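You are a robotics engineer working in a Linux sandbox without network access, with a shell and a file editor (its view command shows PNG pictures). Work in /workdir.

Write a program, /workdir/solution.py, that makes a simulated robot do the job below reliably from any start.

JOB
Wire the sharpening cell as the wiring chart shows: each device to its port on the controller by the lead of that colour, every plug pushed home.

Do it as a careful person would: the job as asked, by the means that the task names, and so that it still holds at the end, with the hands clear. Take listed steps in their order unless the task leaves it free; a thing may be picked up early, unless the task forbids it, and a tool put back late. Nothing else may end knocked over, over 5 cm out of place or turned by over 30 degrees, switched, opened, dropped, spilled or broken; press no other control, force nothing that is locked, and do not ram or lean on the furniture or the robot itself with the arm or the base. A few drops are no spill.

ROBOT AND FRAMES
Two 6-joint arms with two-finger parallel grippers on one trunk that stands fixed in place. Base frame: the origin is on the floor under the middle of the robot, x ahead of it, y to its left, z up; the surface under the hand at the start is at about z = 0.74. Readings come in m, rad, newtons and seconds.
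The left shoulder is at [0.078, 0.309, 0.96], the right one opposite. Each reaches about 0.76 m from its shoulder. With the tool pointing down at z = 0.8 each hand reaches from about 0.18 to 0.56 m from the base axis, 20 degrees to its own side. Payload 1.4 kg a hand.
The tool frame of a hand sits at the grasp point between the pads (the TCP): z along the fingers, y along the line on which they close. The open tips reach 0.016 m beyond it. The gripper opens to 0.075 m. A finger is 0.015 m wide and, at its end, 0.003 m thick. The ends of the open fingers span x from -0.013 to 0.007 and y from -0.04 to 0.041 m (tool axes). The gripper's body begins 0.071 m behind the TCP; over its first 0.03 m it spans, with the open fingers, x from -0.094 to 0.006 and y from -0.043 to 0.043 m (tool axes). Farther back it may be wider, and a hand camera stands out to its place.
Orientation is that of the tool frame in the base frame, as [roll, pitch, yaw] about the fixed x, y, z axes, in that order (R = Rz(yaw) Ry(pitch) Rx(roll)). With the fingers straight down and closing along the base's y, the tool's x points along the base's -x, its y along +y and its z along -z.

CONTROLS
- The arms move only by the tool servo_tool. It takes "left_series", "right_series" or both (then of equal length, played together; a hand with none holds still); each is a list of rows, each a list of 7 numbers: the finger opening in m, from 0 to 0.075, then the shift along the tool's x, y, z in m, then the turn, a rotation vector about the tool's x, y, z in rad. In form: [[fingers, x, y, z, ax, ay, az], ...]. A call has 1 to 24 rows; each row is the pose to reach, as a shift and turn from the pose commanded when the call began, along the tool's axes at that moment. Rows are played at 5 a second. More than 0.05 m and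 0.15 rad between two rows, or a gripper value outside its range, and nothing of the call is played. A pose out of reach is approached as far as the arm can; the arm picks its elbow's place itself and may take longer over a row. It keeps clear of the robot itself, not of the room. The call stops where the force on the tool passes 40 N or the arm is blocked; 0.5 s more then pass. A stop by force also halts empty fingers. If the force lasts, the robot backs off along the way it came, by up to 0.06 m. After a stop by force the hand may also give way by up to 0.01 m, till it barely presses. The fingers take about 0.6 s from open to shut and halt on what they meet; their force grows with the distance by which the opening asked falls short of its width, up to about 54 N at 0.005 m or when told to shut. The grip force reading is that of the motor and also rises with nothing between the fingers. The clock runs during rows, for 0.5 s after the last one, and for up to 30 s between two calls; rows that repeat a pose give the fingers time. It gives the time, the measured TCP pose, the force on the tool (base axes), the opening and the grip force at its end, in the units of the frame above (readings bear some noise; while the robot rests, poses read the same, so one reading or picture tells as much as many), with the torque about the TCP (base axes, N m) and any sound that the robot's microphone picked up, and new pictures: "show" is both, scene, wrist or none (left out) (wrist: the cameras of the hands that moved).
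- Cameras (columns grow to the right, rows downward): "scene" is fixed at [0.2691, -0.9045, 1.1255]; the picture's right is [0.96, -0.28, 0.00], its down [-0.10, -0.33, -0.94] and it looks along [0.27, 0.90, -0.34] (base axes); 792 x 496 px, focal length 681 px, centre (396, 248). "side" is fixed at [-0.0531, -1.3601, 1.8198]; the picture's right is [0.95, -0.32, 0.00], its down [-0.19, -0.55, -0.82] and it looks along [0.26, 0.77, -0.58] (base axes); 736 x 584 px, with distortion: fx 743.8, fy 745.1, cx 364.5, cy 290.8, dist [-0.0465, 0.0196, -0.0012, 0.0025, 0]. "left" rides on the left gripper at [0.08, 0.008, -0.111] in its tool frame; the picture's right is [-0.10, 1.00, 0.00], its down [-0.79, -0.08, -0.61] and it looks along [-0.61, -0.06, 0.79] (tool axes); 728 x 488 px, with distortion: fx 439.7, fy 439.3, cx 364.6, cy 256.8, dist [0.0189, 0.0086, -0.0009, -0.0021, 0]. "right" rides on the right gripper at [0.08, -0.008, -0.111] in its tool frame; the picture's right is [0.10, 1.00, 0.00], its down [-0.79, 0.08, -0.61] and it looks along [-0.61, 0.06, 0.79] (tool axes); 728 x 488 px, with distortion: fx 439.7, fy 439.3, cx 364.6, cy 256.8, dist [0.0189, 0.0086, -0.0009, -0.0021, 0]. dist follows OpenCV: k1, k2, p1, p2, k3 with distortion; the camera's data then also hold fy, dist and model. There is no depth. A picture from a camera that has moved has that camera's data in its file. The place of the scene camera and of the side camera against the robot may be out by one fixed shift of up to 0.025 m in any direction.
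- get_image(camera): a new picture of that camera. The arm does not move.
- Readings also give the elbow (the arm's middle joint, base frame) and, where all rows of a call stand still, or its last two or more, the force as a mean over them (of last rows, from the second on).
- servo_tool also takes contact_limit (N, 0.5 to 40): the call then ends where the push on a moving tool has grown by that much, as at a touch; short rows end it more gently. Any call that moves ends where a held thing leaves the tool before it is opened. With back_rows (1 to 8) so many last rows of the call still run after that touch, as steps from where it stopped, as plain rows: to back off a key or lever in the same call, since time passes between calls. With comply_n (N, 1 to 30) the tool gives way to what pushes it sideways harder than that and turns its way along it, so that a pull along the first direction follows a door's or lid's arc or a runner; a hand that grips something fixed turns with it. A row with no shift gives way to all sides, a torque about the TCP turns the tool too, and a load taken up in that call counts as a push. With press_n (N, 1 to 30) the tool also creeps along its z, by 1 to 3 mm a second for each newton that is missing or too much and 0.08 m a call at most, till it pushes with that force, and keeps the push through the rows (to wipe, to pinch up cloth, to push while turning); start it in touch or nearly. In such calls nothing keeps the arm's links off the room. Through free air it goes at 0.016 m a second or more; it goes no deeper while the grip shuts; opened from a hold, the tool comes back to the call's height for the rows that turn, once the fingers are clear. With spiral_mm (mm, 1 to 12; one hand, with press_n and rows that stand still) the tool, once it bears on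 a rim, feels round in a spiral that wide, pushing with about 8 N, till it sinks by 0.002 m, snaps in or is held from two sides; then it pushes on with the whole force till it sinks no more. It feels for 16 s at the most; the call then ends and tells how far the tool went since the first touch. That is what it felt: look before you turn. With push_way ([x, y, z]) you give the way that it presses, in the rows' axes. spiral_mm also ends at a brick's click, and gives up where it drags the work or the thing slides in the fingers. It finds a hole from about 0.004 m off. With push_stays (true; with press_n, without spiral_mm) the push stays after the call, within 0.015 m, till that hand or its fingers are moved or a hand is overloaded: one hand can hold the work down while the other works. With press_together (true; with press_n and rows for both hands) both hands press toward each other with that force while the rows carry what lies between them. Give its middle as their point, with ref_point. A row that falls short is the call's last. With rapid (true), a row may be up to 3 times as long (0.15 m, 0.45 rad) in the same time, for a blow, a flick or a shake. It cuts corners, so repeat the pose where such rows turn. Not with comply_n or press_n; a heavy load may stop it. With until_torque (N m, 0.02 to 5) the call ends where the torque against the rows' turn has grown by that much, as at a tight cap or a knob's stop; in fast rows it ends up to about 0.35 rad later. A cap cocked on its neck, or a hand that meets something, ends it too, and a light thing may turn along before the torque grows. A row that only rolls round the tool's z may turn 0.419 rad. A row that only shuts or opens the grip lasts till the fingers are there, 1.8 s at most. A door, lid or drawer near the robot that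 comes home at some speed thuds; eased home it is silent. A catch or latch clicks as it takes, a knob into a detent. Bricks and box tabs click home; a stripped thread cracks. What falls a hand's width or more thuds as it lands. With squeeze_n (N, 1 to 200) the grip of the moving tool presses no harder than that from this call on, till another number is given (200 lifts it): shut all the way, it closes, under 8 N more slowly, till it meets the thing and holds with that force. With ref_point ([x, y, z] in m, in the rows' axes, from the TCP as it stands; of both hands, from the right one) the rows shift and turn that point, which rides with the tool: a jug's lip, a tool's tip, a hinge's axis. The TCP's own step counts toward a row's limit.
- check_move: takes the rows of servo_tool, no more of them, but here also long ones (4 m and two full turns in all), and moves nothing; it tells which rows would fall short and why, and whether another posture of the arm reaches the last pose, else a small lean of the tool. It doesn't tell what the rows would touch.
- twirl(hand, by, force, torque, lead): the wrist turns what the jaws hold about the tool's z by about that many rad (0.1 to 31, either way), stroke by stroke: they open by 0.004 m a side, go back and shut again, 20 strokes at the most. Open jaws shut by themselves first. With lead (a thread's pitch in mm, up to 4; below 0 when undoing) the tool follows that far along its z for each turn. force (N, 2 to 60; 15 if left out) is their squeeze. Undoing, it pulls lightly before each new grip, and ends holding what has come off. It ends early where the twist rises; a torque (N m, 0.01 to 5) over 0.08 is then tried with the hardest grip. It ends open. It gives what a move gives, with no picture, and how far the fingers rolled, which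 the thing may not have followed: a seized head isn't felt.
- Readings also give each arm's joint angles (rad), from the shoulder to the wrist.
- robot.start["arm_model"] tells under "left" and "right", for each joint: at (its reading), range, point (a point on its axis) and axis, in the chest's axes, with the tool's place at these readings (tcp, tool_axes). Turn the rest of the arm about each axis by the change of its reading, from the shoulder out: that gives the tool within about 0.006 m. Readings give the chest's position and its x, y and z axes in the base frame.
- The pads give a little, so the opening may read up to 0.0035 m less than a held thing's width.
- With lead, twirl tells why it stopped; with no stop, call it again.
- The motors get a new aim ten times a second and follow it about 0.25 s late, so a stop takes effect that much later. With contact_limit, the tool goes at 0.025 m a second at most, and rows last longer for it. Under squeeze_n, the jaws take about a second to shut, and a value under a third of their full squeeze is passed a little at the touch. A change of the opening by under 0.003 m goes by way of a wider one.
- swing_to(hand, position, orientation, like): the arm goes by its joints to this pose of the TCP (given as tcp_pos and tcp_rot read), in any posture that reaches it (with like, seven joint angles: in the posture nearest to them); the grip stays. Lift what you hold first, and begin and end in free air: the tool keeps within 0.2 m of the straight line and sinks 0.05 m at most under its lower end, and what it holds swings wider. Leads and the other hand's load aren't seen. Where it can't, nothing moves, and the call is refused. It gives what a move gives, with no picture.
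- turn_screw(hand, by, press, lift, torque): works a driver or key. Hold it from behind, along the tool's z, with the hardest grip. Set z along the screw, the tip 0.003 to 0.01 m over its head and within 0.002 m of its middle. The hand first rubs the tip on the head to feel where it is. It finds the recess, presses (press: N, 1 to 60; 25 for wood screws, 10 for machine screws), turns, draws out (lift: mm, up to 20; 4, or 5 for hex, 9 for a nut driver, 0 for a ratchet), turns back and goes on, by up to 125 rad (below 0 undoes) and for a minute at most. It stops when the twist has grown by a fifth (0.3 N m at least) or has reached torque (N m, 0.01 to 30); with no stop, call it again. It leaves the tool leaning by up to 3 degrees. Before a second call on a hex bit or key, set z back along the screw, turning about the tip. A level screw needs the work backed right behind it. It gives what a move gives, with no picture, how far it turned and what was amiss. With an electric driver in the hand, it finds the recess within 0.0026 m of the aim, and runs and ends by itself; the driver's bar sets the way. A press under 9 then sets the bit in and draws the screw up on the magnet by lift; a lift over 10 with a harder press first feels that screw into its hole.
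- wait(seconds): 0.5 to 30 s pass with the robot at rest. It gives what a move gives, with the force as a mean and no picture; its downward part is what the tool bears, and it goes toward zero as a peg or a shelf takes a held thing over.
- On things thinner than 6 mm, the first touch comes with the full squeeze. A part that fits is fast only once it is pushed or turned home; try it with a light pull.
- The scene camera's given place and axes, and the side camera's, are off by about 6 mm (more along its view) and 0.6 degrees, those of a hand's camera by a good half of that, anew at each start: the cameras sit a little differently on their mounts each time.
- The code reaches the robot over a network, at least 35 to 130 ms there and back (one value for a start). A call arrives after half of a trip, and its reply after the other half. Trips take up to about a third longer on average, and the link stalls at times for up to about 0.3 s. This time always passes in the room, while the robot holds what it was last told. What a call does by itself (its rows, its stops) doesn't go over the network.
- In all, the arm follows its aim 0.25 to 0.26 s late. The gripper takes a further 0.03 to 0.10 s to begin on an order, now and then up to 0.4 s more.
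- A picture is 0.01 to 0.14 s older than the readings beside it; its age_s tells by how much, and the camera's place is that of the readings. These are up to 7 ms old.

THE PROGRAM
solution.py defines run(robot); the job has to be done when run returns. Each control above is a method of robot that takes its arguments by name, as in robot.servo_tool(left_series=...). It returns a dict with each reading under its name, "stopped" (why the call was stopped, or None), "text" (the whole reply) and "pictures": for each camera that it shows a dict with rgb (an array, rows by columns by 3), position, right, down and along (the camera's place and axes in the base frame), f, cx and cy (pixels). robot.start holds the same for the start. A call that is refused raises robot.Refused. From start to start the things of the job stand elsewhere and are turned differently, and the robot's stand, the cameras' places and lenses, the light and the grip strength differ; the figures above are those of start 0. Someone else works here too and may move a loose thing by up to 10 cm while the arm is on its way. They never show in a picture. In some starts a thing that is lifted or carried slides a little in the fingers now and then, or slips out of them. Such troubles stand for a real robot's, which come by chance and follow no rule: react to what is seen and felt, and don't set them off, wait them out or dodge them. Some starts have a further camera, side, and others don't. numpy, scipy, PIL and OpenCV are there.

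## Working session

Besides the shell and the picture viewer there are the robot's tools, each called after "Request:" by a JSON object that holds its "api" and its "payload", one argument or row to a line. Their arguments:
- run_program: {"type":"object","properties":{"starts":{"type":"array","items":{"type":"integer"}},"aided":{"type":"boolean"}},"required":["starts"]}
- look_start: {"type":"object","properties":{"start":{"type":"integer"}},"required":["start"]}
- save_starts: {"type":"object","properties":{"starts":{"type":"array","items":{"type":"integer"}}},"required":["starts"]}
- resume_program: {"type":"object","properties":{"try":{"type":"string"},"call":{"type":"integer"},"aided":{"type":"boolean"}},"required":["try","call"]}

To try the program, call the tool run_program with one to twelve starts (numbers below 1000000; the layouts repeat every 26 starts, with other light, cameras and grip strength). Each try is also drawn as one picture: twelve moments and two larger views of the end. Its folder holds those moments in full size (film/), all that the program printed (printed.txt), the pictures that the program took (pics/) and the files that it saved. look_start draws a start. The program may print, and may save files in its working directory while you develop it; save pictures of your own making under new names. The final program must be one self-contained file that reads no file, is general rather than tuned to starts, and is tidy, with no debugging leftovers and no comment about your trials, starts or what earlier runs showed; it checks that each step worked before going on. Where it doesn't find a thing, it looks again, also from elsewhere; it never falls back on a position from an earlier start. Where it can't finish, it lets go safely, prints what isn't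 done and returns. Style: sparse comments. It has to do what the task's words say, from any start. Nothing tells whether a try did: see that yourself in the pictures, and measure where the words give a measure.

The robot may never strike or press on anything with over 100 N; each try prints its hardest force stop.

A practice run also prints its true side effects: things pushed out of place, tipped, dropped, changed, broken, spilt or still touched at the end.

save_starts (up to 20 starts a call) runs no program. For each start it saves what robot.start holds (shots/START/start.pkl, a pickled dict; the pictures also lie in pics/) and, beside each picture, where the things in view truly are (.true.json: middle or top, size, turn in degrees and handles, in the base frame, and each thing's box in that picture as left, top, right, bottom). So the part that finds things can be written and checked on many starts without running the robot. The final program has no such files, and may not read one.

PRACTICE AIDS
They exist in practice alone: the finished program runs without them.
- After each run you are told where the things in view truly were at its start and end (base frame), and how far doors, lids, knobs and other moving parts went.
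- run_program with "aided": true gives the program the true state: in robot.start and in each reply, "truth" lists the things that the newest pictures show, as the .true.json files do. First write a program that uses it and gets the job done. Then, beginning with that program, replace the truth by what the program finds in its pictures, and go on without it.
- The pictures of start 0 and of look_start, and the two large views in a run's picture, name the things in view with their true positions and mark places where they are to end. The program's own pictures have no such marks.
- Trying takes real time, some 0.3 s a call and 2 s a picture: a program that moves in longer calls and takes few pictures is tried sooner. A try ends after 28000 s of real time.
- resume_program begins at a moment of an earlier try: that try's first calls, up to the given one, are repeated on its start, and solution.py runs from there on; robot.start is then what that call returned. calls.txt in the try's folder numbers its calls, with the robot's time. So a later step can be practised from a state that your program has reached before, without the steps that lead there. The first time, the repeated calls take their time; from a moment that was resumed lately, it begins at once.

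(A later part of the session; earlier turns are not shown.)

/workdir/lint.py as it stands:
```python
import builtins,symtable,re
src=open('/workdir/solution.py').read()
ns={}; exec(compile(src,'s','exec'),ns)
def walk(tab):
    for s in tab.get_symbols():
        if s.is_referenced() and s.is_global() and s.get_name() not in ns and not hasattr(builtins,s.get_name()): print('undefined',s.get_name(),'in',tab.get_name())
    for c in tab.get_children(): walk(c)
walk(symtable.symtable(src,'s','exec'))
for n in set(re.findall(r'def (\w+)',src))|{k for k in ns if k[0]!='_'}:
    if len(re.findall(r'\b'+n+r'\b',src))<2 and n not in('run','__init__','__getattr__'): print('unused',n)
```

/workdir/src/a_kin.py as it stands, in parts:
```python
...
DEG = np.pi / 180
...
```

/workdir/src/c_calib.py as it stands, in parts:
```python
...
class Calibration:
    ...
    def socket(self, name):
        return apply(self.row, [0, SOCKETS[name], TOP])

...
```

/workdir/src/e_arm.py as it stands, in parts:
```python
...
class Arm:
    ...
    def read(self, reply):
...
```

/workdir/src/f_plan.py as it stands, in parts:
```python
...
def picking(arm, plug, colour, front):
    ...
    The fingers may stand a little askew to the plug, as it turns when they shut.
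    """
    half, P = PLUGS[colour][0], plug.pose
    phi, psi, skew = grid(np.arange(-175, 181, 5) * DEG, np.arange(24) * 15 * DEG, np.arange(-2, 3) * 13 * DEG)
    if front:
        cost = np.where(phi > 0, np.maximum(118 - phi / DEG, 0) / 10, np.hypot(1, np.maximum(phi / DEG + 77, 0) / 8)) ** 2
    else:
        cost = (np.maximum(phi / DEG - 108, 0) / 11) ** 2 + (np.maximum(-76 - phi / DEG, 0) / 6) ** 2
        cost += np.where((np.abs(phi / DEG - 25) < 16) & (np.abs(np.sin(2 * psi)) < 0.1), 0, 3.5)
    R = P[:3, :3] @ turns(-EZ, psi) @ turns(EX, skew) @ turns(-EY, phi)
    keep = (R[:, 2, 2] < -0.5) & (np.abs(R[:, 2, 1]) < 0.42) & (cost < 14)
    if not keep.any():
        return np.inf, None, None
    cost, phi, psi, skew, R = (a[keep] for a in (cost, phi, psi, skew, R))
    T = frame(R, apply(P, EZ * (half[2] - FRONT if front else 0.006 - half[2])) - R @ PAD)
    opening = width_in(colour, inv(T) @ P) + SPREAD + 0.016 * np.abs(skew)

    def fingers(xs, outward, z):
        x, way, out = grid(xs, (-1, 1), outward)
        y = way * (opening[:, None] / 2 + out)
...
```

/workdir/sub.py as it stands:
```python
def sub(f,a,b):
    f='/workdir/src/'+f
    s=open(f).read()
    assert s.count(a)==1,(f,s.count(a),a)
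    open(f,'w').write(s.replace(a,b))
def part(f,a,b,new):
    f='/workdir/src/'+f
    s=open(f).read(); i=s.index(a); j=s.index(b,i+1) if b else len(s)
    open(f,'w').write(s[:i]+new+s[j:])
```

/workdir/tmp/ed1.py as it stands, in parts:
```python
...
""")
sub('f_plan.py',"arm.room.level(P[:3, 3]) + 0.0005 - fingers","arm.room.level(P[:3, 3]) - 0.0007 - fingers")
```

```bash
cd /workdir && cat > tmp/g1.py <<'E'
import re,glob,collections
# for each pick: phi at shut, colour, what followed up to DONE / SETBACK
rows=[]
for run in sorted(glob.glob('runs/03[4-9]_*')+glob.glob('runs/04*_*')):
    try: L=open(run+'/log.txt').read().split('\n')
    except: continue
    plan=None
    for i,l in enumerate(L):
        if re.match(r' *\d+ plan ',l): plan=l
        m=re.match(r' *(\d+) shut (\w+) \[phi (\S+) psi (\S+) s (\S+)',l)
        if m:
            ev=[]
            for n in L[i+1:]:
                w=n.split()
                if len(w)<2: continue
                if w[1] in('meet','RETAKE','landed','insert','DONE','SETBACK','ATTEMPT'): ev.append(w[1][0] if w[1]!='SETBACK' else 'X')
                if w[1] in('DONE','SETBACK'): break
            ax=re.findall(r'\(([^)]*)\)',plan)[1].split()
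            rows.append((float(m[3]),float(m[5]),float(ax[2]),plan.split()[2],run[5:],m[1],''.join(ev)))
rear=[r for r in rows if r[1]<0]
print(len(rows),len(rear))
for r in sorted(rear):
    if -60<r[0]<75: print(r)
for lo,hi in((-180,-60),(75,90),(90,100),(100,180)):
    print(lo,hi,collections.Counter(r[-1] for r in rear if lo<r[0]<=hi).most_common())
E
python3 tmp/g1.py
```

```text
579 215
(-59.9, -8.2, -0.345, 'yellow', '039_start43', '662', 'X')
(-59.8, -8.2, -0.533, 'red', '039_start44', '1163', 'mmilD')
(-55.4, -7.4, -0.361, 'yellow', '041_start81', '142', 'mmilD')
(-55.2, -7.9, -0.462, 'blue', '034_start16', '504', 'mmiAmRmRmRX')
(-50.0, -7.8, -0.506, 'blue', '039_start40', '497', 'mmillD')
(-49.9, -7.3, -0.094, 'red', '039_start38', '695', 'mmilD')
(-45.0, -7.4, -0.432, 'yellow', '039_start43', '851', 'mRX')
(-44.6, -7.2, -0.451, 'blue', '040_start53', '733', 'X')
(-30.0, -7.2, -0.338, 'blue', '041_start105', '829', 'mmRmillD')
(10.0, -8.2, -0.993, 'green', '040_start67', '1677', 'ilD')
(19.1, -7.7, -0.997, 'blue', '039_start39', '988', 'X')
(19.7, -8.6, -0.999, 'green', '040_start72', '1024', 'ilD')
(19.8, -8.3, -0.997, 'yellow', '040_start54', '1508', 'ilD')
(19.9, -8.0, -0.994, 'yellow', '034_start15', '754', 'iD')
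(19.9, -7.6, -0.999, 'red', '034_start23', '954', 'iD')
(19.9, -7.4, -0.994, 'green', '037_start30', '900', 'ilD')
(20.0, -8.2, -1.0, 'red', '040_start49', '839', 'ilD')
(20.0, -8.2, -0.999, 'red', '040_start49', '1136', 'ilD')
(20.0, -8.1, -0.984, 'blue', '037_start32', '983', 'X')
(20.0, -7.9, -0.999, 'red', '040_start49', '922', 'ilD')
(20.1, -8.2, -1.0, 'red', '034_start23', '767', 'iD')
(20.1, -8.1, -0.999, 'green', '040_start53', '1053', 'ilD')
(20.1, -8.1, -0.998, 'red', '041_start86', '879', 'ilD')
(20.1, -7.8, -1.0, 'red', '040_start72', '1355', 'iAX')
(20.1, -7.7, -1.0, 'red', '037_start32', '1088', 'ilD')
(20.2, -8.7, -1.0, 'red', '040_start65', '1057', 'ilD')
(24.8, -6.6, -0.992, 'blue', '041_start85', '1804', 'illllD')
(24.8, -6.4, -0.982, 'blue', '040_start72', '1766', 'X')
(24.9, -7.5, -0.999, 'blue', '040_start54', '1767', 'mmilD')
(24.9, -7.3, -0.997, 'blue', '040_start67', '937', 'mmilD')
(25.0, -8.6, -1.0, 'blue', '040_start72', '1590', 'mmilllD')
(25.0, -8.2, -0.996, 'red', '039_start45', '800', 'ilD')
(25.0, -8.1, -0.992, 'blue', '040_start67', '854', 'illD')
(25.0, -8.0, -1.0, 'red', '040_start72', '1430', 'ilD')
(25.0, -7.7, -0.999, 'blue', '040_start68', '832', 'ilD')
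(25.0, -7.3, -0.999, 'blue', '040_start54', '1584', 'mmRmilllD')
(25.0, -7.2, -0.987, 'blue', '040_start48', '936', 'illlD')
(25.1, -8.4, -0.999, 'blue', '040_start72', '1175', 'mRmmilllD')
(25.1, -7.9, -0.998, 'blue', '040_start48', '1170', 'ilD')
(25.1, -7.2, -1.0, 'blue', '034_start15', '817', 'iD')
(25.2, -7.8, -1.0, 'blue', '040_start53', '1726', 'mmillD')
(25.2, -7.7, -0.999, 'blue', '040_start54', '1339', 'mmilllD')
(25.3, -7.8, -0.999, 'blue', '040_start50', '1121', 'mmilD')
(25.3, -7.5, -0.997, 'blue', '040_start67', '1365', 'mmilD')
(25.4, -8.1, -1.0, 'blue', '040_start53', '1594', 'mmillD')
(29.9, -7.8, -0.961, 'blue', '039_start43', '968', 'ilD')
(29.9, -7.7, -1.0, 'blue', '040_start49', '1009', 'mmilD')
(30.0, -8.4, -0.993, 'red', '041_start80', '827', 'ilD')
(30.0, -8.0, -1.0, 'green', '040_start67', '1065', 'illlD')
(35.0, -8.4, -1.0, 'green', '040_start72', '1101', 'ilD')
(35.0, -8.4, -0.998, 'red', '041_start85', '1949', 'ilD')
(35.0, -7.7, -0.999, 'green', '034_start23', '833', 'iD')
(39.5, -6.8, -0.999, 'green', '034_start23', '894', 'iD')
(39.7, -6.9, -0.363, 'green', '041_start85', '956', 'illllAillllAillllAX')
(39.8, -8.1, -0.542, 'green', '041_start85', '599', 'illllAillllAillllAX')
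(39.9, -10.0, -0.204, 'blue', '040_start65', '540', 'illllAmmilD')
(40.0, -8.3, 0.0, 'green', '041_start81', '312', 'illllAillllAillllAX')
(40.0, -7.4, -0.999, 'green', '034_start23', '711', 'iD')
(40.2, -9.0, -0.227, 'blue', '039_start41', '130', 'ilD')
(40.2, -7.1, -0.387, 'green', '040_start67', '480', 'illD')
(44.1, -7.7, -0.738, 'yellow', '034_start24', '258', 'iD')
(55.2, -6.8, -0.142, 'red', '034_start25', '320', 'mRmmiD')
(59.8, -5.6, 0.0, 'red', '041_start82', '954', 'mmilD')
(61.9, -7.3, 0.0, 'green', '040_start49', '140', 'mmilD')
(65.1, -7.4, 0.0, 'red', '039_start40', '688', 'mmilD')
(66.1, -7.1, 0.0, 'red', '034_start24', '936', 'mRmRmRX')
(69.7, -5.7, -0.226, 'green', '034_start15', '272', 'mmiD')
(70.0, -7.4, -0.074, 'green', '037_start30', '134', 'mmilD')
(70.1, -6.7, 0.0, 'red', '041_start80', '705', 'mmilD')
(70.2, -7.4, 0.081, 'red', '041_start82', '893', 'X')
(70.6, -9.4, 0.0, 'red', '039_start45', '678', 'mmilD')
(70.6, -7.8, 0.0, 'red', '040_start67', '689', 'mmRmilD')
(73.9, -7.7, -0.631, 'blue', '041_start83', '431', 'mmilD')
(74.4, -5.7, -0.506, 'blue', '039_start42', '746', 'mmilD')
(74.9, -6.5, 0.0, 'red', '039_start47', '698', 'mmilD')
-180 -60 [('mmilD', 17), ('mmiD', 7), ('mmillD', 2), ('mmRmilD', 2), ('mmilllD', 2), ('mRmmilD', 2), ('mmiAiD', 1), ('mRmmiD', 1), ('mmillllAillllD', 1), ('mmmiAmillD', 1), ('mRX', 1), ('mRmmRmillD', 1), ('mmillllAillD', 1)]
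75 90 [('mmilD', 26), ('mmiD', 8), ('mmillD', 5), ('mmRmilD', 2), ('mmmiAmmmiAmmilllD', 1), ('mX', 1), ('mmmiAmilllD', 1), ('mRmmilD', 1), ('X', 1), ('mmillllAillllAillllAX', 1)]
90 100 [('mmilD', 18), ('mmillD', 6), ('mmiD', 5), ('mmRmiD', 1), ('mRmmilD', 1), ('mmillllAillllAillllAX', 1), ('mRX', 1), ('mmilllD', 1), ('mmillllAmmilD', 1), ('X', 1), ('mmiAilD', 1)]
100 180 [('mmilD', 6), ('mmiD', 5), ('X', 1), ('mmRmRmRX', 1), ('mmmiAmRmilD', 1)]
```

```bash
cd /workdir && cat > tmp/e1.py <<'E'
from sub import *
sub('f_plan.py',"""        cost += np.where((np.abs(phi / DEG - 25) < 16) & (np.abs(np.sin(2 * psi)) < 0.1), 0, 3.5)
""","""        cost += np.where((np.abs(phi / DEG - 25) < 16) & (np.abs(np.sin(2 * psi)) < 0.1), 0, 3.5)
        # Only a plug that stands up is held well enough from behind to go straight into a socket.
        cost[(np.abs(phi / DEG - 22) < 40) & (P[2, 2] > -0.7)] = np.inf
""")
E
PYTHONPATH=$PYTHONPATH:. python3 tmp/e1.py && python3 build.py && python3 lint.py | grep -v "in top"; cat build.py; cat src/a_kin.py src/d_room.py
```

```text
unused LOG
unused job_load
unused NUM
import sys,glob,re
final='--final' in sys.argv
files=[a for a in sys.argv[1:] if a[0]!='-']
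files=sorted(glob.glob('/workdir/src/[a-w]_*.py'))+([] if final else ['/workdir/src/x_dev.py'])+files
s='\n\n'.join(open(f).read().rstrip('\n')+'\n' for f in files)
if final: s=''.join(l for l in s.splitlines(True) if not l.rstrip().endswith('#D'))
open('/workdir/solution.py','w').write(s)
from collections import namedtuple
from functools import lru_cache
from itertools import combinations, permutations, product

import cv2
import numpy as np
from scipy.ndimage import map_coordinates
from scipy.spatial import cKDTree
from scipy.spatial.transform import Rotation as Rot

JOINTS = [0, 1, 3, 4, 5, 6]
DOWN = np.diag([-1.0, 1.0, -1.0])
EX, EY, EZ = np.eye(3)
DEG = np.pi / 180


def norm(v):
    return float(np.linalg.norm(v))


def unit(v):
    return np.asarray(v, float) / (norm(v) + 1e-12)


def rot(w):
    return cv2.Rodrigues(np.asarray(w, float).reshape(3))[0]


def rotvec(R):
    return Rot.from_matrix(R).as_rotvec()


def turns(axis, angles):
    angles = np.asarray(angles, float)
    return Rot.from_rotvec(np.outer(angles.ravel(), axis)).as_matrix().reshape(angles.shape + (3, 3))


def frame(R, p):
    R, p = np.asarray(R), np.asarray(p)
    T = np.zeros(np.broadcast_shapes(R.shape[:-2], p.shape[:-1]) + (4, 4))
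    T[..., :3, :3], T[..., :3, 3], T[..., 3, 3] = R, p, 1
    return T


def shifted(T, d):
    return frame(T[..., :3, :3], T[..., :3, 3] + d)


def backed(T, distance):
    return shifted(T, -distance * T[..., :3, 2])


def inv(T):
    R = np.swapaxes(T[..., :3, :3], -1, -2)
    return frame(R, -(R @ T[..., :3, 3:])[..., 0])


def apply(T, p):
    p = np.asarray(p, float)
    return p @ np.swapaxes(T[..., :3, :3], -1, -2) + (T[..., None, :3, 3] if p.ndim > 1 else T[..., :3, 3])


def grid(*axes):
    return [a.ravel() for a in np.meshgrid(*axes, indexing='ij')]


def short(value, want):
    return np.maximum(1 - value / want, 0) ** 2


def cheapest(options):
    return min(options, key=lambda option: option[0])


def squared(M):
    u, _, vt = np.linalg.svd(M)
    return u @ vt


def between(A, B, s):
    R = rot(s * rotvec(B[:3, :3] @ A[:3, :3].T)) @ A[:3, :3]
    return frame(R, A[:3, 3] + s * (B[:3, 3] - A[:3, 3]))


def apart(A, B):
    return norm(A[:3, 3] - B[:3, 3]), norm(rotvec(A[:3, :3] @ B[:3, :3].T))


def attitude(yaw=0.0, lean=0.0, side=0.0):
    """Fingers down, leaned away from the camera's side, then sideways, then turned about the vertical."""
    return turns(EZ, yaw) @ turns(EX, side) @ turns(-EY, lean) @ DOWN


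class Chain:
    """Kinematics of one arm in the base frame."""

    def __init__(self, model, chest):
        self.q0 = np.array(model['at'])[JOINTS]
        self.lo, self.hi = np.array(model['range'])[JOINTS].T
        self.point = np.array(model['point'])[JOINTS] + chest
        self.axis = np.array([unit(a) for a in np.array(model['axis'])[JOINTS]])
        self.T0 = frame(squared(np.array(model['tool_axes']).T), np.array(model['tcp']) + chest)
        self.square = np.array([0, 0, 1, 1, 1, 0]) * np.pi / 2
        T, p, a = self.links(self.square)
        self.signs = np.sign([a[0, 2], a[4, 0], a[5, 2]])
        self.foot = p[0, :2]
        wrist = np.array([p[5, 0], p[5, 1], p[4, 2]])
        self.wrist = apply(inv(T), wrist)
        self.drop = p[3, 2] - p[4, 2]
        self.shoulder = np.array([p[1, 0] - p[0, 0], p[1, 2]])
        self.upper, self.fore = norm(p[2] - p[1]), norm(p[3] - p[2])
        self.crook = np.arctan2(p[3, 0] - p[2, 0], p[3, 2] - p[2, 2])
        self.lo[2] = max(self.lo[2], np.pi / 2 - self.crook + 0.42)

    def links(self, q):
        R, p = np.eye(3), np.zeros(3)
        points, axes = np.zeros((6, 3)), np.zeros((6, 3))
        for i in range(6):
            points[i], axes[i] = R @ self.point[i] + p, R @ self.axis[i]
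            R = R @ rot(self.axis[i] * (q[i] - self.q0[i]))
            p = points[i] - R @ self.point[i]
        return frame(R, p) @ self.T0, points, axes

    def fk(self, q):
        return self.links(q)[0]

    def jacobian(self, q):
        T, points, axes = self.links(q)
        return T, np.vstack([np.cross(axes, T[:3, 3] - points).T, axes.T])

    def ik(self, T):
        """Elbow-up joint angles for one pose or many, limits unchecked; NaN beyond the arm's length."""
        w = apply(T, self.wrist)
        dx, dy = w[..., 0] - self.foot[0], w[..., 1] - self.foot[1]
        yaw = np.arctan2(dy, dx)
        M = turns(-EZ, yaw) @ T[..., :3, :3] @ DOWN
        pitch, side = np.arctan2(M[..., 0, 2], M[..., 2, 2]), np.arcsin(np.clip(-M[..., 1, 2], -1, 1))
        roll = np.arctan2(M[..., 1, 0], M[..., 1, 1])
        r = np.hypot(dx, dy) + self.drop * np.sin(pitch) - self.shoulder[0]
        z = w[..., 2] + self.drop * np.cos(pitch) - self.shoulder[1]
        c = (r * r + z * z - self.upper ** 2 - self.fore ** 2) / (2 * self.upper * self.fore)
        bend = np.arccos(np.where(np.abs(c) < 0.975, c, np.nan))
        lift = np.arctan2(r, z) - np.arctan2(self.fore * np.sin(bend), self.upper + self.fore * c)
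        elbow = bend - self.crook
        s = self.signs
        return self.square + np.stack([s[0] * yaw, lift, elbow, pitch - lift - elbow, s[1] * side, s[2] * roll], -1)

    def skeleton(self, q):
        """For many postures: the tool's pose, and the places of the elbow and the two wrist joints."""
        yaw, lift, elbow, pitch, side, roll = (q - self.square).T
        yaw, side, roll, pitch = yaw * self.signs[0], side * self.signs[1], roll * self.signs[2], pitch + lift + elbow
        angles = np.c_[lift, lift + elbow + self.crook, pitch]
        lengths = [self.upper, self.fore, -self.drop]
        r = self.shoulder[0] + np.cumsum(np.sin(angles) * lengths, 1)
        z = self.shoulder[1] + np.cumsum(np.cos(angles) * lengths, 1)
        points = np.stack([self.foot[0] + r * np.cos(yaw)[:, None], self.foot[1] + r * np.sin(yaw)[:, None], z], -1)
        R = turns(EZ, yaw) @ turns(EY, pitch) @ turns(EX, side) @ turns(EZ, roll) @ DOWN
        return frame(R, points[:, 2] - R @ self.wrist), points

    def margin(self, q):
        return np.nan_to_num(np.minimum(q - self.lo, self.hi - q).min(-1), nan=-1.0)

    def weight_torque(self, q):
        T, p, a = self.links(q)
        parts = [(1.3, (p[1] + p[2]) / 2, 1), (1.0, (p[2] + p[3]) / 2, 2), (1.2, apply(T, [-0.044, 0, -0.15]), 5)]
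        tau = np.zeros(6)
        for mass, centre, last in parts:
            d = centre - p[:last + 1]
            tau[:last + 1] += 9.8 * mass * (d[:, 0] * a[:last + 1, 1] - d[:, 1] * a[:last + 1, 0])
        return tau
PAD = np.array([0.001, 0, 0.0095])
PAD_GIVE = 0.0011
CRUISE, ARCH = 0.915, 0.137
# The boxes, what stands on them, the wall and the door's lever, in the row's frame: x from, x to, y from, y to, top.
FIXTURES = np.array([[-0.032, 0.048, -0.13, 0.13, TOP]]
                    + [[-0.035, 0.085, y - 0.0425, y + 0.0425, TOP] for y in (0.32, 0.2, -0.2, -0.32)]
                    + [[0.038, 0.08, -0.219, -0.181, 0.871], [0.035, 0.08, -0.35, -0.29, 0.795],
                       [0.05, 0.07, 0.175, 0.225, 0.815], [0.043, 0.088, 0.3, 0.34, 0.857],
                       [0.029, 0.05, 0.307, 0.333, 0.839], [-1.0, 1.0, 0.62, 1.0, 2.0], [-0.4, -0.17, 0.57, 1.0, 1.1]])
STAND = np.array([-1.0, 0.168, -0.43, 0.43, 0.853])
CHART = np.array([0.335, -0.235, 0.21])
CHART_FACE = unit([-0.30, 0, 0.155])


def held(phi, psi, s):
    """A plug's pose in the tool: tipped by phi from the fingers' way, rolled by psi, gripped s ahead of its middle."""
    R = turns(EY, phi) @ turns(EZ, psi)
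    return frame(R, PAD - np.asarray(s)[..., None] * R[..., :3, 2])


def grip_of(H):
    """The tipping angle of a held plug, and where along it the pads lie."""
    return float(np.arctan2(H[0, 2], H[2, 2])), float((PAD - H[:3, 3]) @ H[:3, 2])


def finger_balls(opening, depths):
    balls = []
    for depth in depths:
        r = (0.003 + 0.25 * depth) / 2
        flat, sloped = 0.006 - r, -0.003 - 0.75 * depth + 1.25 * r
        for x in np.linspace(flat, sloped, 3 if depth < 0.03 else 4):
            balls += [[x, way * (opening / 2 + r), 0.016 - depth, r] for way in (-1, 1)]
    return balls


@lru_cache(256)
def hand_balls(side, opening, fine=False):
    """Spheres (x, y, z, radius) that stand for a hand, in its tool frame."""
    depths = ((0.0018, 0.0045, 0.008, 0.012, 0.017, 0.023, 0.031, 0.041, 0.053, 0.067, 0.08) if fine
              else (0.0018, 0.011, 0.025, 0.045, 0.07))
    body = [[x, y, -0.086, 0.019] for x in (-0.078, -0.044, -0.01) for y in (-0.03, 0, 0.03)]
    return np.array(finger_balls(opening, depths) + body + [
        [-0.044, 0, -0.125, 0.037], [-0.044, 0, -0.166, 0.05], [0.005, 0, -0.135, 0.016], [0.042, 0, -0.125, 0.014],
        [0.08, 0.008 * side, -0.111, 0.021]])


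def hand_lumps(side):
    return np.array([[-0.005, 0, -0.005, 0.022], [-0.025, 0, -0.04, 0.038], [-0.044, 0, -0.09, 0.066],
                     [-0.044, 0, -0.166, 0.052], [0.03, 0, -0.128, 0.025], [0.08, 0.008 * side, -0.111, 0.023]])


def placed(T, balls):
    centres = apply(T, balls[:, :3])
    return np.concatenate([centres, np.broadcast_to(balls[:, 3:], centres.shape[:-1] + (1,))], -1)


def gaps(a, b):
    """Distances between all spheres of two sets."""
    square = ((a[..., :3] ** 2).sum(-1)[..., None] + (b[..., :3] ** 2).sum(-1)[..., None, :]
              - 2 * a[..., :3] @ np.swapaxes(b[..., :3], -1, -2))
    return np.sqrt(np.maximum(square, 0)) - a[..., 3:] - b[..., None, :, 3]


Seat = namedtuple('Seat', 'colour yaw')


class Room:
    """What the hands must keep clear of."""

    def __init__(self, cal):
        self.cal = cal
        self.plugged, self.labels, self.tried, self.popped = {}, {}, [], False
        # Of the lead in hand: its seated end, and in the plug's and the room's axes the way that its cable should curve.
        self.anchor = self.bow = None

    def blocks(self, plugs=True):
        if self.cal.place is None:
            return np.array([STAND, [0.2, 1.0, -1.0, 1.0, 0.87]])
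        plugs = [[-0.009, 0.009, SOCKETS[name] - 0.009, SOCKETS[name] + 0.009, TOP + 0.045]
                 for name in self.plugged if plugs]
        return np.vstack([np.vstack([FIXTURES] + plugs) + np.r_[np.repeat(self.cal.place, 2), 0], STAND])

    def laid(self, besides):
        """The colours of the other leads that are fast in a socket."""
        return {seat.colour for seat in self.plugged.values()} - {besides}

    def under_arch(self, places):
        """How deep places lie in the space that a lead may arch over when both its ends are seated."""
        depth = np.full(np.shape(places)[:-1], -1.0)
        for (a, first), (b, second) in combinations(self.plugged.items(), 2):
            if first.colour == second.colour:
                x, y, z = np.moveaxis(places - (self.cal.socket(a) + self.cal.socket(b)) / 2, -1, 0)
                depth = np.where(np.abs(y) < abs(SOCKETS[a] - SOCKETS[b]) / 2 + 0.03, ARCH - np.hypot(x, z - 0.025), depth)
        return depth

    def clearance(self, balls):
        """How far each sphere is from the things on the table, the stand and the wall."""
        x, y, z, r = np.moveaxis(balls, -1, 0)
        nearest = np.full(x.shape, 1.0)
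        for x0, x1, y0, y1, top in self.blocks():
            dx, dy, dz = np.maximum(x0 - x, x - x1), np.maximum(y0 - y, y - y1), z - top
            outside = np.sqrt(np.maximum(dx, 0) ** 2 + np.maximum(dy, 0) ** 2 + np.maximum(dz, 0) ** 2)
            nearest = np.minimum(nearest, outside + np.minimum(np.maximum(np.maximum(dx, dy), dz), 0))
        if self.cal.place is not None:
            x, y = x - self.cal.place[0], y - self.cal.place[1]
            face = (x - CHART[0]) * CHART_FACE[0] + (z - TABLE) * CHART_FACE[2]
            nearest = np.minimum(nearest, np.maximum(np.maximum(face, z - 1.05), np.maximum(CHART[1] - y, y - CHART[2])))
        return nearest - r

    def level(self, place):
        """The height of what lies under a place."""
        x0, x1, y0, y1, top = self.blocks().T
        under = (x0 < place[0]) & (place[0] < x1) & (y0 < place[1]) & (place[1] < y1) & (top <= TOP)
        return TOP if under.any() else TABLE
```

```bash
cd /workdir && cat src/e_arm.py
```

```text
OPEN = 0.075
TAIL, LEASH = np.array([0, 0, -0.05]), 0.26
# How far a joint's aim must lead it before it moves, backward and forward: unloaded, and per N m of load.
FRICTION = np.array([[-9.5, -7.5, -9.0, -9.5, -11.0, -11.0], [9.0, 5.8, 5.0, 8.0, 11.0, 10.5]]) / 1000
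LOAD_FRICTION = np.array([[0, -2.4, -1.6, -12.0, -45.0, 0], [0, 1.7, 1.8, 8.5, 42.0, 0]]) / 1000
PLAY = np.array([0.003, 0, 0, 0, 0, 0])
JITTER = np.array([0.0015, 0.0028, 0.0038, 0.003, 0.0022, 0.0022])
MOST_LOAD = np.array([0.02, 0.025, 0.025, 0.06, 0.06, 0.03])
SUBSETS = np.array([[k >> j & 1 for j in range(6)] for k in range(1, 64)])
STIFFNESS = np.array([80.0, 80, 80, 10, 10, 10])


class Setback(Exception):
    """A step did not work out; the job may try again."""


class Awkward(Setback):
    """A plug cannot be picked up as it lies."""


TROUBLE = (Setback, ArithmeticError, LookupError, TypeError, ValueError, cv2.error)


def attempt(step, *arguments):
    """Carries out a step; returns whether it worked."""
    try:
        step(*arguments)
    except TROUBLE:
        say('ATTEMPT failed', sys.exc_info()[1], '' if isinstance(sys.exc_info()[1], Setback) else 'CRASH ' + traceback.format_exc()[-900:].replace('\n', '|'))  #D
        return False
    return True


class Arm:
    """One arm, driven through its joints' friction. Poses are true ones, by the calibration."""

    def __init__(self, robot, hand, chain, room):
        self.robot, self.hand, self.chain, self.room, self.cal = robot, hand, chain, room, room.cal
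        self.other = self.plug = None
        self.side = 1 if hand == 'left' else -1
        self.camera = hand_lumps(self.side)[-1, :3]
        self.q, self.motors, self.way = chain.q0.copy(), chain.q0.copy(), np.zeros(6)
        self.aim, self.aim_q = chain.fk(chain.q0), chain.q0.copy()
        self.grit, self.load = np.ones((2, 6)), np.zeros(6)
        self.opening, self.snapped = OPEN, False
        self.read(robot.start)

    def read(self, reply):
        hand = self.hand
        q = np.array(reply[hand + '_joint angles'])[JOINTS]
        T, J = self.chain.jacobian(q)
        R = Rot.from_euler('xyz', reply[hand + '_tcp_rot']).as_matrix()
        trust = np.array([1 / 0.00015] * 3 + [1 / 0.001] * 3)
        e = np.r_[reply[hand + '_tcp_pos'] - T[:3, 3], rotvec(R @ T[:3, :3].T)] * trust
        J = J * trust[:, None]
        q = q + np.linalg.solve(J.T @ J + np.eye(6) / 0.0008 ** 2, J.T @ e)
        # Which side of its play each joint lies on: the one that it is pulled to, or else as far as it has crossed.
        lag = self.aim_q - q
        self.way = np.where(np.abs(lag) > 0.006, np.sign(lag), np.clip(self.way + (q - self.motors) / 0.003, -1, 1))
        self.motors, self.q, self.reply = q, q - PLAY * self.way, reply
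        self.gap = reply[hand + '_finger_gap']
        self.snapped |= 'snap' in str(reply.get('heard'))
        self.room.popped |= 'pop' in str(reply.get('heard'))

    @property
    def T(self):
        return self.cal.tool(self.hand, self.q, self.way)

    def joints(self, T, margin=0.03):
        q = self.cal.joints(self.hand, T)
        return q if self.chain.margin(q) > margin else None

    def postures(self, T):
        return self.chain.ik(inv(self.cal.foot(self.hand)) @ T) - self.cal.x[self.hand][:6]

    def lumps(self, q):
        """For many postures: the tool's pose, and spheres: 6 round the hand, 4 the forearm and 4 the upper arm."""
        T, points = self.chain.skeleton(q + self.cal.x[self.hand][:6])
        foot = self.cal.foot(self.hand)
        T, points = foot @ T, apply(foot, points)
        elbow, shoulder = points[:, :1], np.r_[self.chain.foot, self.chain.shoulder[1]]
        fore = elbow + np.linspace(0, 1, 4)[:, None] * (points[:, 1:2] - elbow)
        upper = shoulder + np.linspace(0, 0.75, 4)[:, None] * (elbow - shoulder)
        return T, np.concatenate([placed(T, hand_lumps(self.side)), np.insert(fore, 3, 0.05, axis=2),
                                  np.insert(upper, 3, (0.07, 0.055, 0.055, 0.055), axis=2)], 1)

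    def admitted(self, q):
        """For many postures: whether the robot lets the camera come that near to its stand."""
        camera = apply(self.chain.skeleton(q)[0], self.camera)
        return (camera[:, 0] > 0.195) | (camera[:, 2] > 0.88) | (np.abs(camera[:, 1]) > 0.46)

    def bent(self, q, points, force):
        """For many postures: the aims with which a point of the tool bears down with a force."""
        heights = [(self.chain.skeleton(q + 0.001 * d)[0] @ np.insert(points, 3, 1, axis=1)[..., None])[:, 2, 0]
                   for d in np.eye(7, 6)]
        return q - (heights[:6] - heights[6]).T / 0.001 * force / STIFFNESS

    def clearance(self, q, alone=False):
        """For many postures: how far the arm is from the room, from itself and, unless alone, from the other arm."""
        T, lumps = self.lumps(q)
        hand = np.concatenate([placed(T, hand_balls(self.side, round(self.opening, 3))[::3]), lumps[:, 3:6]], 1)
        if self.plug is not None:
            hand = np.concatenate([hand, placed(T @ self.plug, np.array([[0, 0, 0.02, 0.012]]))], 1)
        parts = np.concatenate([hand, lumps[:, 6:10]], 1)
        room = np.minimum(self.room.clearance(parts), parts[..., 2] - parts[..., 3] - TABLE).min(1)
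        own = np.concatenate([lumps[:, 10:13] - np.outer((0, 0.005, 0.01), (0, 0, 0, 1)),
                              0 * lumps[:, :1] + [*self.chain.foot, 0.9, 0.075]], 1)
        other = 1.0 if alone else gaps(lumps, self.other.lumps(self.other.q[None])[1]).min((1, 2))
        return np.minimum(np.minimum(room, gaps(hand, own).min((1, 2))), np.where(self.admitted(q), other, -0.01))

    def slide(self, q, shift):
        """Postures that lead from q along a straight shift, the hand leaning where the joints need it."""
        path, count = [q], int(np.ceil(norm(shift) / 0.02))
        for _ in range(count):
            J = self.chain.jacobian(path[-1])[1] * np.array([1, 1, 1, 0.06, 0.06, 0.06])[:, None]
            free = np.ones(6, bool)
            for _ in range(3):
                step = np.linalg.solve((J * free).T @ (J * free) + 3e-5 * np.eye(6), shift / count @ (J * free)[:3])
                free &= ~((path[-1] + step < self.chain.lo + 0.04) & (step < 0)
                          | (path[-1] + step > self.chain.hi - 0.04) & (step > 0))
            path.append(path[-1] + step * free)
        return path

    def column(self, q, level):
        rise = level - self.cal.tool(self.hand, q)[2, 3]
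        return self.slide(q, rise * EZ) if rise > 0.005 else [q]

    def span(self, T):
        """For many poses of the tool: how far the held plug's cable has to reach to its other, seated end."""
        if self.plug is None or self.room.anchor is None:
            return np.zeros(T.shape[:-2])
        return np.linalg.norm(apply(T @ self.plug, TAIL) - self.room.anchor, axis=-1)

    def route(self, start, goal):
        """Two postures by way of which the arm gets from start to goal without touching anything."""
        rng = np.random.default_rng(0)
        ends = np.array([start, goal])
        need = min(0.025, self.clearance(ends).min() - 0.002)
        leash = max(LEASH, self.span(self.lumps(ends)[0]).max() + 0.005)
        share = np.linspace(0, 1, 9)[:-1, None]
        options = []
        for spread, count in ((0, 1), (0.1, 80), (0.2, 120), (0.35, 200), (0.6, 300)):
            vias = start + np.outer([1 / 3, 2 / 3], goal - start) + spread * rng.normal(size=(count, 2, 6))
            vias = np.clip(vias, self.chain.lo + 0.04, self.chain.hi - 0.04)
            stops = np.insert(vias, [0, 2], ends, axis=1)
            paths = (stops[:, :-1, None] + share * np.diff(stops, axis=1)[:, :, None]).reshape(-1, 6)
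            poses = self.lumps(paths)[0].reshape(count, -1, 4, 4)
            places, pull = poses[..., :3, 3], np.maximum(self.span(poses).max(1) - leash, 0)
            cost = (np.linalg.norm(np.diff(places, axis=1), axis=2).sum(1) + 30 * pull
                    + 0.05 * np.linalg.norm(np.diff(stops, axis=1), axis=2).sum(1))
            cost[self.clearance(paths).reshape(count, -1).min(1) < need] = np.inf
            cost[places[..., 2].min(1) < places[0, [0, -1], 2].min() - 0.03] = np.inf
            best = cost.argmin()
            if np.isfinite(cost[best]):
                options.append((cost[best], list(vias[best])))
                if pull[best] < 0.003:
                    break
        if not options:
            raise Setback('the %s arm finds no free way' % self.hand)
        return cheapest(options)[1]

    def climb(self):
        """Goes straight up in short steps; returns whether nothing held the hand down."""
        for level in np.arange(CRUISE, self.T[2, 3] + 0.015, -0.035)[::-1]:
            path = self.column(self.q, level)
            stopped = self.follow(path, 0.015)
            say('climb', self.hand, level, (self.T - self.cal.tool(self.hand, path[-1]))[:3, 3] * 1e3, np.array(self.reply[self.hand + '_wrist_force']), self.plug is not None)  #D
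            if stopped or self.T[2, 3] < self.cal.tool(self.hand, path[-1])[2, 3] - 0.013:
                return False
        return True

    def slip_out(self):
        """Takes the camera low and forward, out from under a cable that arches over it."""
        turn, tip, height = grid(np.arange(-3, 4) * 15 * DEG, np.arange(4) * 12 * DEG, (0.855, 0.87, 0.885, 0.9))
        R = self.T[:3, :3] @ turns(-EY, tip)
        start = apply(self.T, self.camera) * [1, 1, 0] + np.outer(height, EZ) - R @ self.camera
        way = turns(EZ, turn) @ unit(-self.T[:3, 0] * [1, 1, 0])
        poses = frame(R[:, None], start[:, None] + np.linspace(0.02, 0.17, 6)[:, None] * way[:, None])
        paths = self.postures(poses.reshape(-1, 4, 4))
        free = (self.chain.margin(paths) > 0.03) & (self.clearance(np.nan_to_num(paths)) > 0.002)
        ok = free.reshape(len(R), -1).all(1) & (self.span(poses).max(1) < LEASH)
        say('SLIP OUT', self.hand, self.T[:3, 3], apply(self.T, self.camera), ok.sum())  #D
        if ok.any():
            best = np.where(ok, turn ** 2 + tip ** 2 + 30 * height, np.inf).argmin()
            say('  slip', turn[best] / DEG, tip[best] / DEG, height[best])  #D
            self.follow(paths.reshape(len(R), -1, 6)[best], 0.012)

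    def leave(self):
        """Rises from among the seated leads without pulling on them."""
        for _ in range(2):
            if self.room.under_arch(apply(self.T, self.camera)) < -0.08 or self.climb():
                return
            self.slip_out()

    def travel(self, goal, pace=0.035, short_by=(0, 0, 0), level=CRUISE):
        """Goes up, over and down to a pose, or to one that is shifted from it."""
        q = self.joints(goal, 0.0)
        if q is None:
            raise Setback('the %s arm cannot reach a pose' % self.hand)
        self.leave()
        up, down = self.column(self.q, level), self.column(self.slide(q, np.array(short_by))[-1], level)[::-1]
        if self.follow(up[1:] + self.route(up[-1], down[0]) + down, pace):
            raise Setback('the %s arm was stopped on its way' % self.hand)

    def play(self, aims, **options):
        """Plays joint aims as rows; returns why the robot stopped, or None."""
        for first in range(0, len(aims), 16):
            poses = [self.chain.fk(q) for q in aims[first:first + 16]]
            rows = [[self.opening, *D[:3, 3], *rotvec(D[:3, :3])] for D in (inv(self.aim) @ T for T in poses)]
            try:
                reply = self.robot.servo_tool(**{self.hand + '_series': np.array(rows).tolist()}, **options)
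            except self.robot.Refused:
                reply = dict(self.reply, stopped='refused')
            self.aim, self.aim_q = poses[-1], aims[first + len(poses) - 1]
            self.read(reply)
            self.other.read(reply)
            if reply['stopped'] or any('out of reach' in key for key in reply):
                self.other.rest()
                self.rest(() if 'now the measured' in str(reply['stopped']) else (0.005, 0.015, 0.03))
                return reply['stopped'] or 'out of reach'
        return None

    def rest(self, retreats=()):
        """Makes the commanded pose a known one again after a stop, a little farther from the stand if it must be."""
        for shift in (0.0, *retreats):
            self.aim_q = self.slide(self.motors, np.array([shift, 0, shift]))[-1].copy()
            self.aim = self.chain.fk(self.aim_q)
            try:
                reply = self.robot.swing_to(
                    hand=self.hand, position=self.aim[:3, 3].tolist(), like=list(self.reply[self.hand + '_joint angles']),
                    orientation=Rot.from_matrix(self.aim[:3, :3]).as_euler('xyz').tolist())
            except self.robot.Refused:
                continue
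            self.other.read(reply)
            return self.read(reply)
        self.aim, self.aim_q = self.chain.fk(self.motors), self.motors

    def steps(self, start, end, pace):
        """Joint values from start to end, so close that no row passes the pace (m) or the turning limit."""
        count = 1
        while True:
            qs = [start + (end - start) * k / count for k in range(count + 1)]
            poses = [self.chain.fk(q) for q in qs]
            worst = max(max(d / pace, a / min(0.13, 6 * pace)) for d, a in map(apart, poses, poses[1:]))
            if worst <= 1:
                return qs[1:]
            count = max(count + 1, int(np.ceil(count * worst)))

    def slack(self, q):
        return (FRICTION + LOAD_FRICTION * np.abs(self.chain.weight_torque(q))) * self.grit

    def lead(self, q, step):
        """How far the aims must lie beyond q + step for the joints to make that step."""
        back, forth = self.slack(q)
        return self.load + np.where(step > 0, forth, -back) * np.tanh(step / (0.7 * JITTER))

    def learn_friction(self, before, step):
        """Scales the friction to the lag that a step left; what is beyond that counts as an outer load."""
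        lag, moved = self.aim_q - self.load - self.q, (self.q - before) * np.sign(step)
        for grit, edge in zip(self.grit, self.slack(self.q)):
            telling = (step * edge > 0) & ((moved > 0.003) | (lag / edge > 1))
            wanted = grit * np.where(telling, 0.5 + 0.5 * lag / edge, 1)
            kept = np.clip(wanted, 0.5, 1.6)
            self.load = np.clip(self.load + (wanted - kept) * edge / grit, -MOST_LOAD, MOST_LOAD)
            grit[:] = kept

    def follow(self, path, pace=0.03, **options):
        """Goes through motor angles, leading each joint by its friction."""
        aims, last, aim = [], self.q, self.aim_q
        self.grit += (1 - self.grit) * min(0.2 + 2 * norm(path[-1] - last), 0.8)
        self.load = self.load * max(1 - 8 * norm(path[-1] - last), 0)
        for goal in path:
            step = goal - last
            for q in self.steps(last, goal, pace):
                ahead = np.clip(q + self.lead(q, step), self.chain.lo + 0.002, self.chain.hi - 0.002)
                aims += self.steps(aim, ahead, 0.045)
                last, aim = q, aims[-1]
        before = self.q
        stopped = self.play(aims + [aim], **options)
        if not stopped:
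            self.learn_friction(before, step * (np.abs(step) > 0.004))
        return stopped

    def move(self, goal, pace=0.03, within=None):
        """Goes straight to a pose."""
        start = self.T
        d, a = apart(start, goal)
        count = int(np.ceil(max(d / 0.025, a / 0.2, 1)))
        path = [self.joints(between(start, goal, k / count), 0.0) for k in range(1, count + 1)]
        if path[-1] is None:
            raise Setback('the %s arm cannot reach a pose' % self.hand)
        if self.follow([q for q in path if q is not None], pace) or within and self.settle(goal, within):
            raise Setback('the %s arm was stopped on its way' % self.hand)

    def withdraw(self, back, rise=0.0, pace=0.012):
        self.follow(self.slide(self.q, rise * EZ - back * self.T[:3, 2])[1:], pace)

    def settle(self, goal, within, point=(0, 0, 0.01), tries=7):
        """Nudges the joints until a point of the tool is where the goal pose has it, within so much along each axis."""
        scale = 1 / np.r_[within * np.ones(3), [0.04] * 3]
        for _ in range(tries):
            T = self.T
            e = np.r_[apply(goal, point) - apply(T, point), rotvec(goal[:3, :3] @ T[:3, :3].T)] * scale
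            if VERBOSE[0]: say('  settle', e / scale * 1e3, 'lag', (self.aim_q - self.q) * 1e3)  #D
            if norm(e) < 1:
                break
            _, p, a = self.chain.links(self.q)
            J = np.vstack([np.cross(a, apply(T, point) - p).T, a.T]) * scale[:, None] * SUBSETS[:, None]
            Jt = np.swapaxes(J, 1, 2)
            steps = np.linalg.solve(Jt @ J + np.eye(6) * 30, (Jt @ e)[..., None])
            jitter = np.minimum(JITTER, 0.6 * np.abs(steps[..., 0]) + 0.3 * JITTER)
            expected = ((J @ steps)[..., 0] - e) ** 2 + ((J * jitter[:, None]) ** 2).sum(2)
            step = 0.9 * steps[expected.sum(1).argmin(), :, 0]
            before, idle = self.q, np.clip(self.aim_q - self.q, *(self.load + 0.6 * self.slack(self.q)))
            aim = before + np.where(step != 0, step + self.lead(before, step), idle)
            stopped = self.play(self.steps(self.aim_q, aim, 0.045) + [aim])
            if stopped:
                return stopped
            self.learn_friction(before, step)
        return None

    def press(self, force, point, ahead=0.002):
        """Bears straight down with a point of the tool."""
        T, p, a = self.chain.links(self.q)
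        J = np.vstack([np.cross(a, apply(T, point) - p).T, a.T])
        step = np.linalg.solve(J, [0, 0, -ahead, 0, 0, 0])
        aim = self.q + step + self.lead(self.q, step) - J[2] * force / STIFFNESS
        return self.play(self.steps(self.aim_q, aim, 0.018) + [aim])

    def relax(self):
        for share in (0.5, 0.0):
            self.play(self.steps(self.aim_q, self.q + share * (self.aim_q - self.q), 0.018))

    def grip(self, opening, rows=2, **options):
        self.opening = min(opening, OPEN)
        return self.play([self.aim_q] * rows, **options)

    def look(self):
        view = View(self.robot.get_image(camera=self.hand)['pictures'][self.hand])
        view.hand, view.q, view.way = self.hand, self.q.copy(), self.way.copy()
        self.cal.locate(view)
        view.hands = placed(inv(view.T), np.vstack([
            placed(arm.T, hand_balls(arm.side, round(arm.gap + 0.001, 4), True) + [0, 0, 0, margin])
            for arm, margin in ((self, 0.0007), (self.other, 0.003))]))
        view.blocks = self.room.blocks(plugs=False)
        view.call = CALLS[0]  #D
        return view
```

```bash
cd /workdir && cp -r src old/src_042 && python3 build.py
```

```text
(no output)
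```

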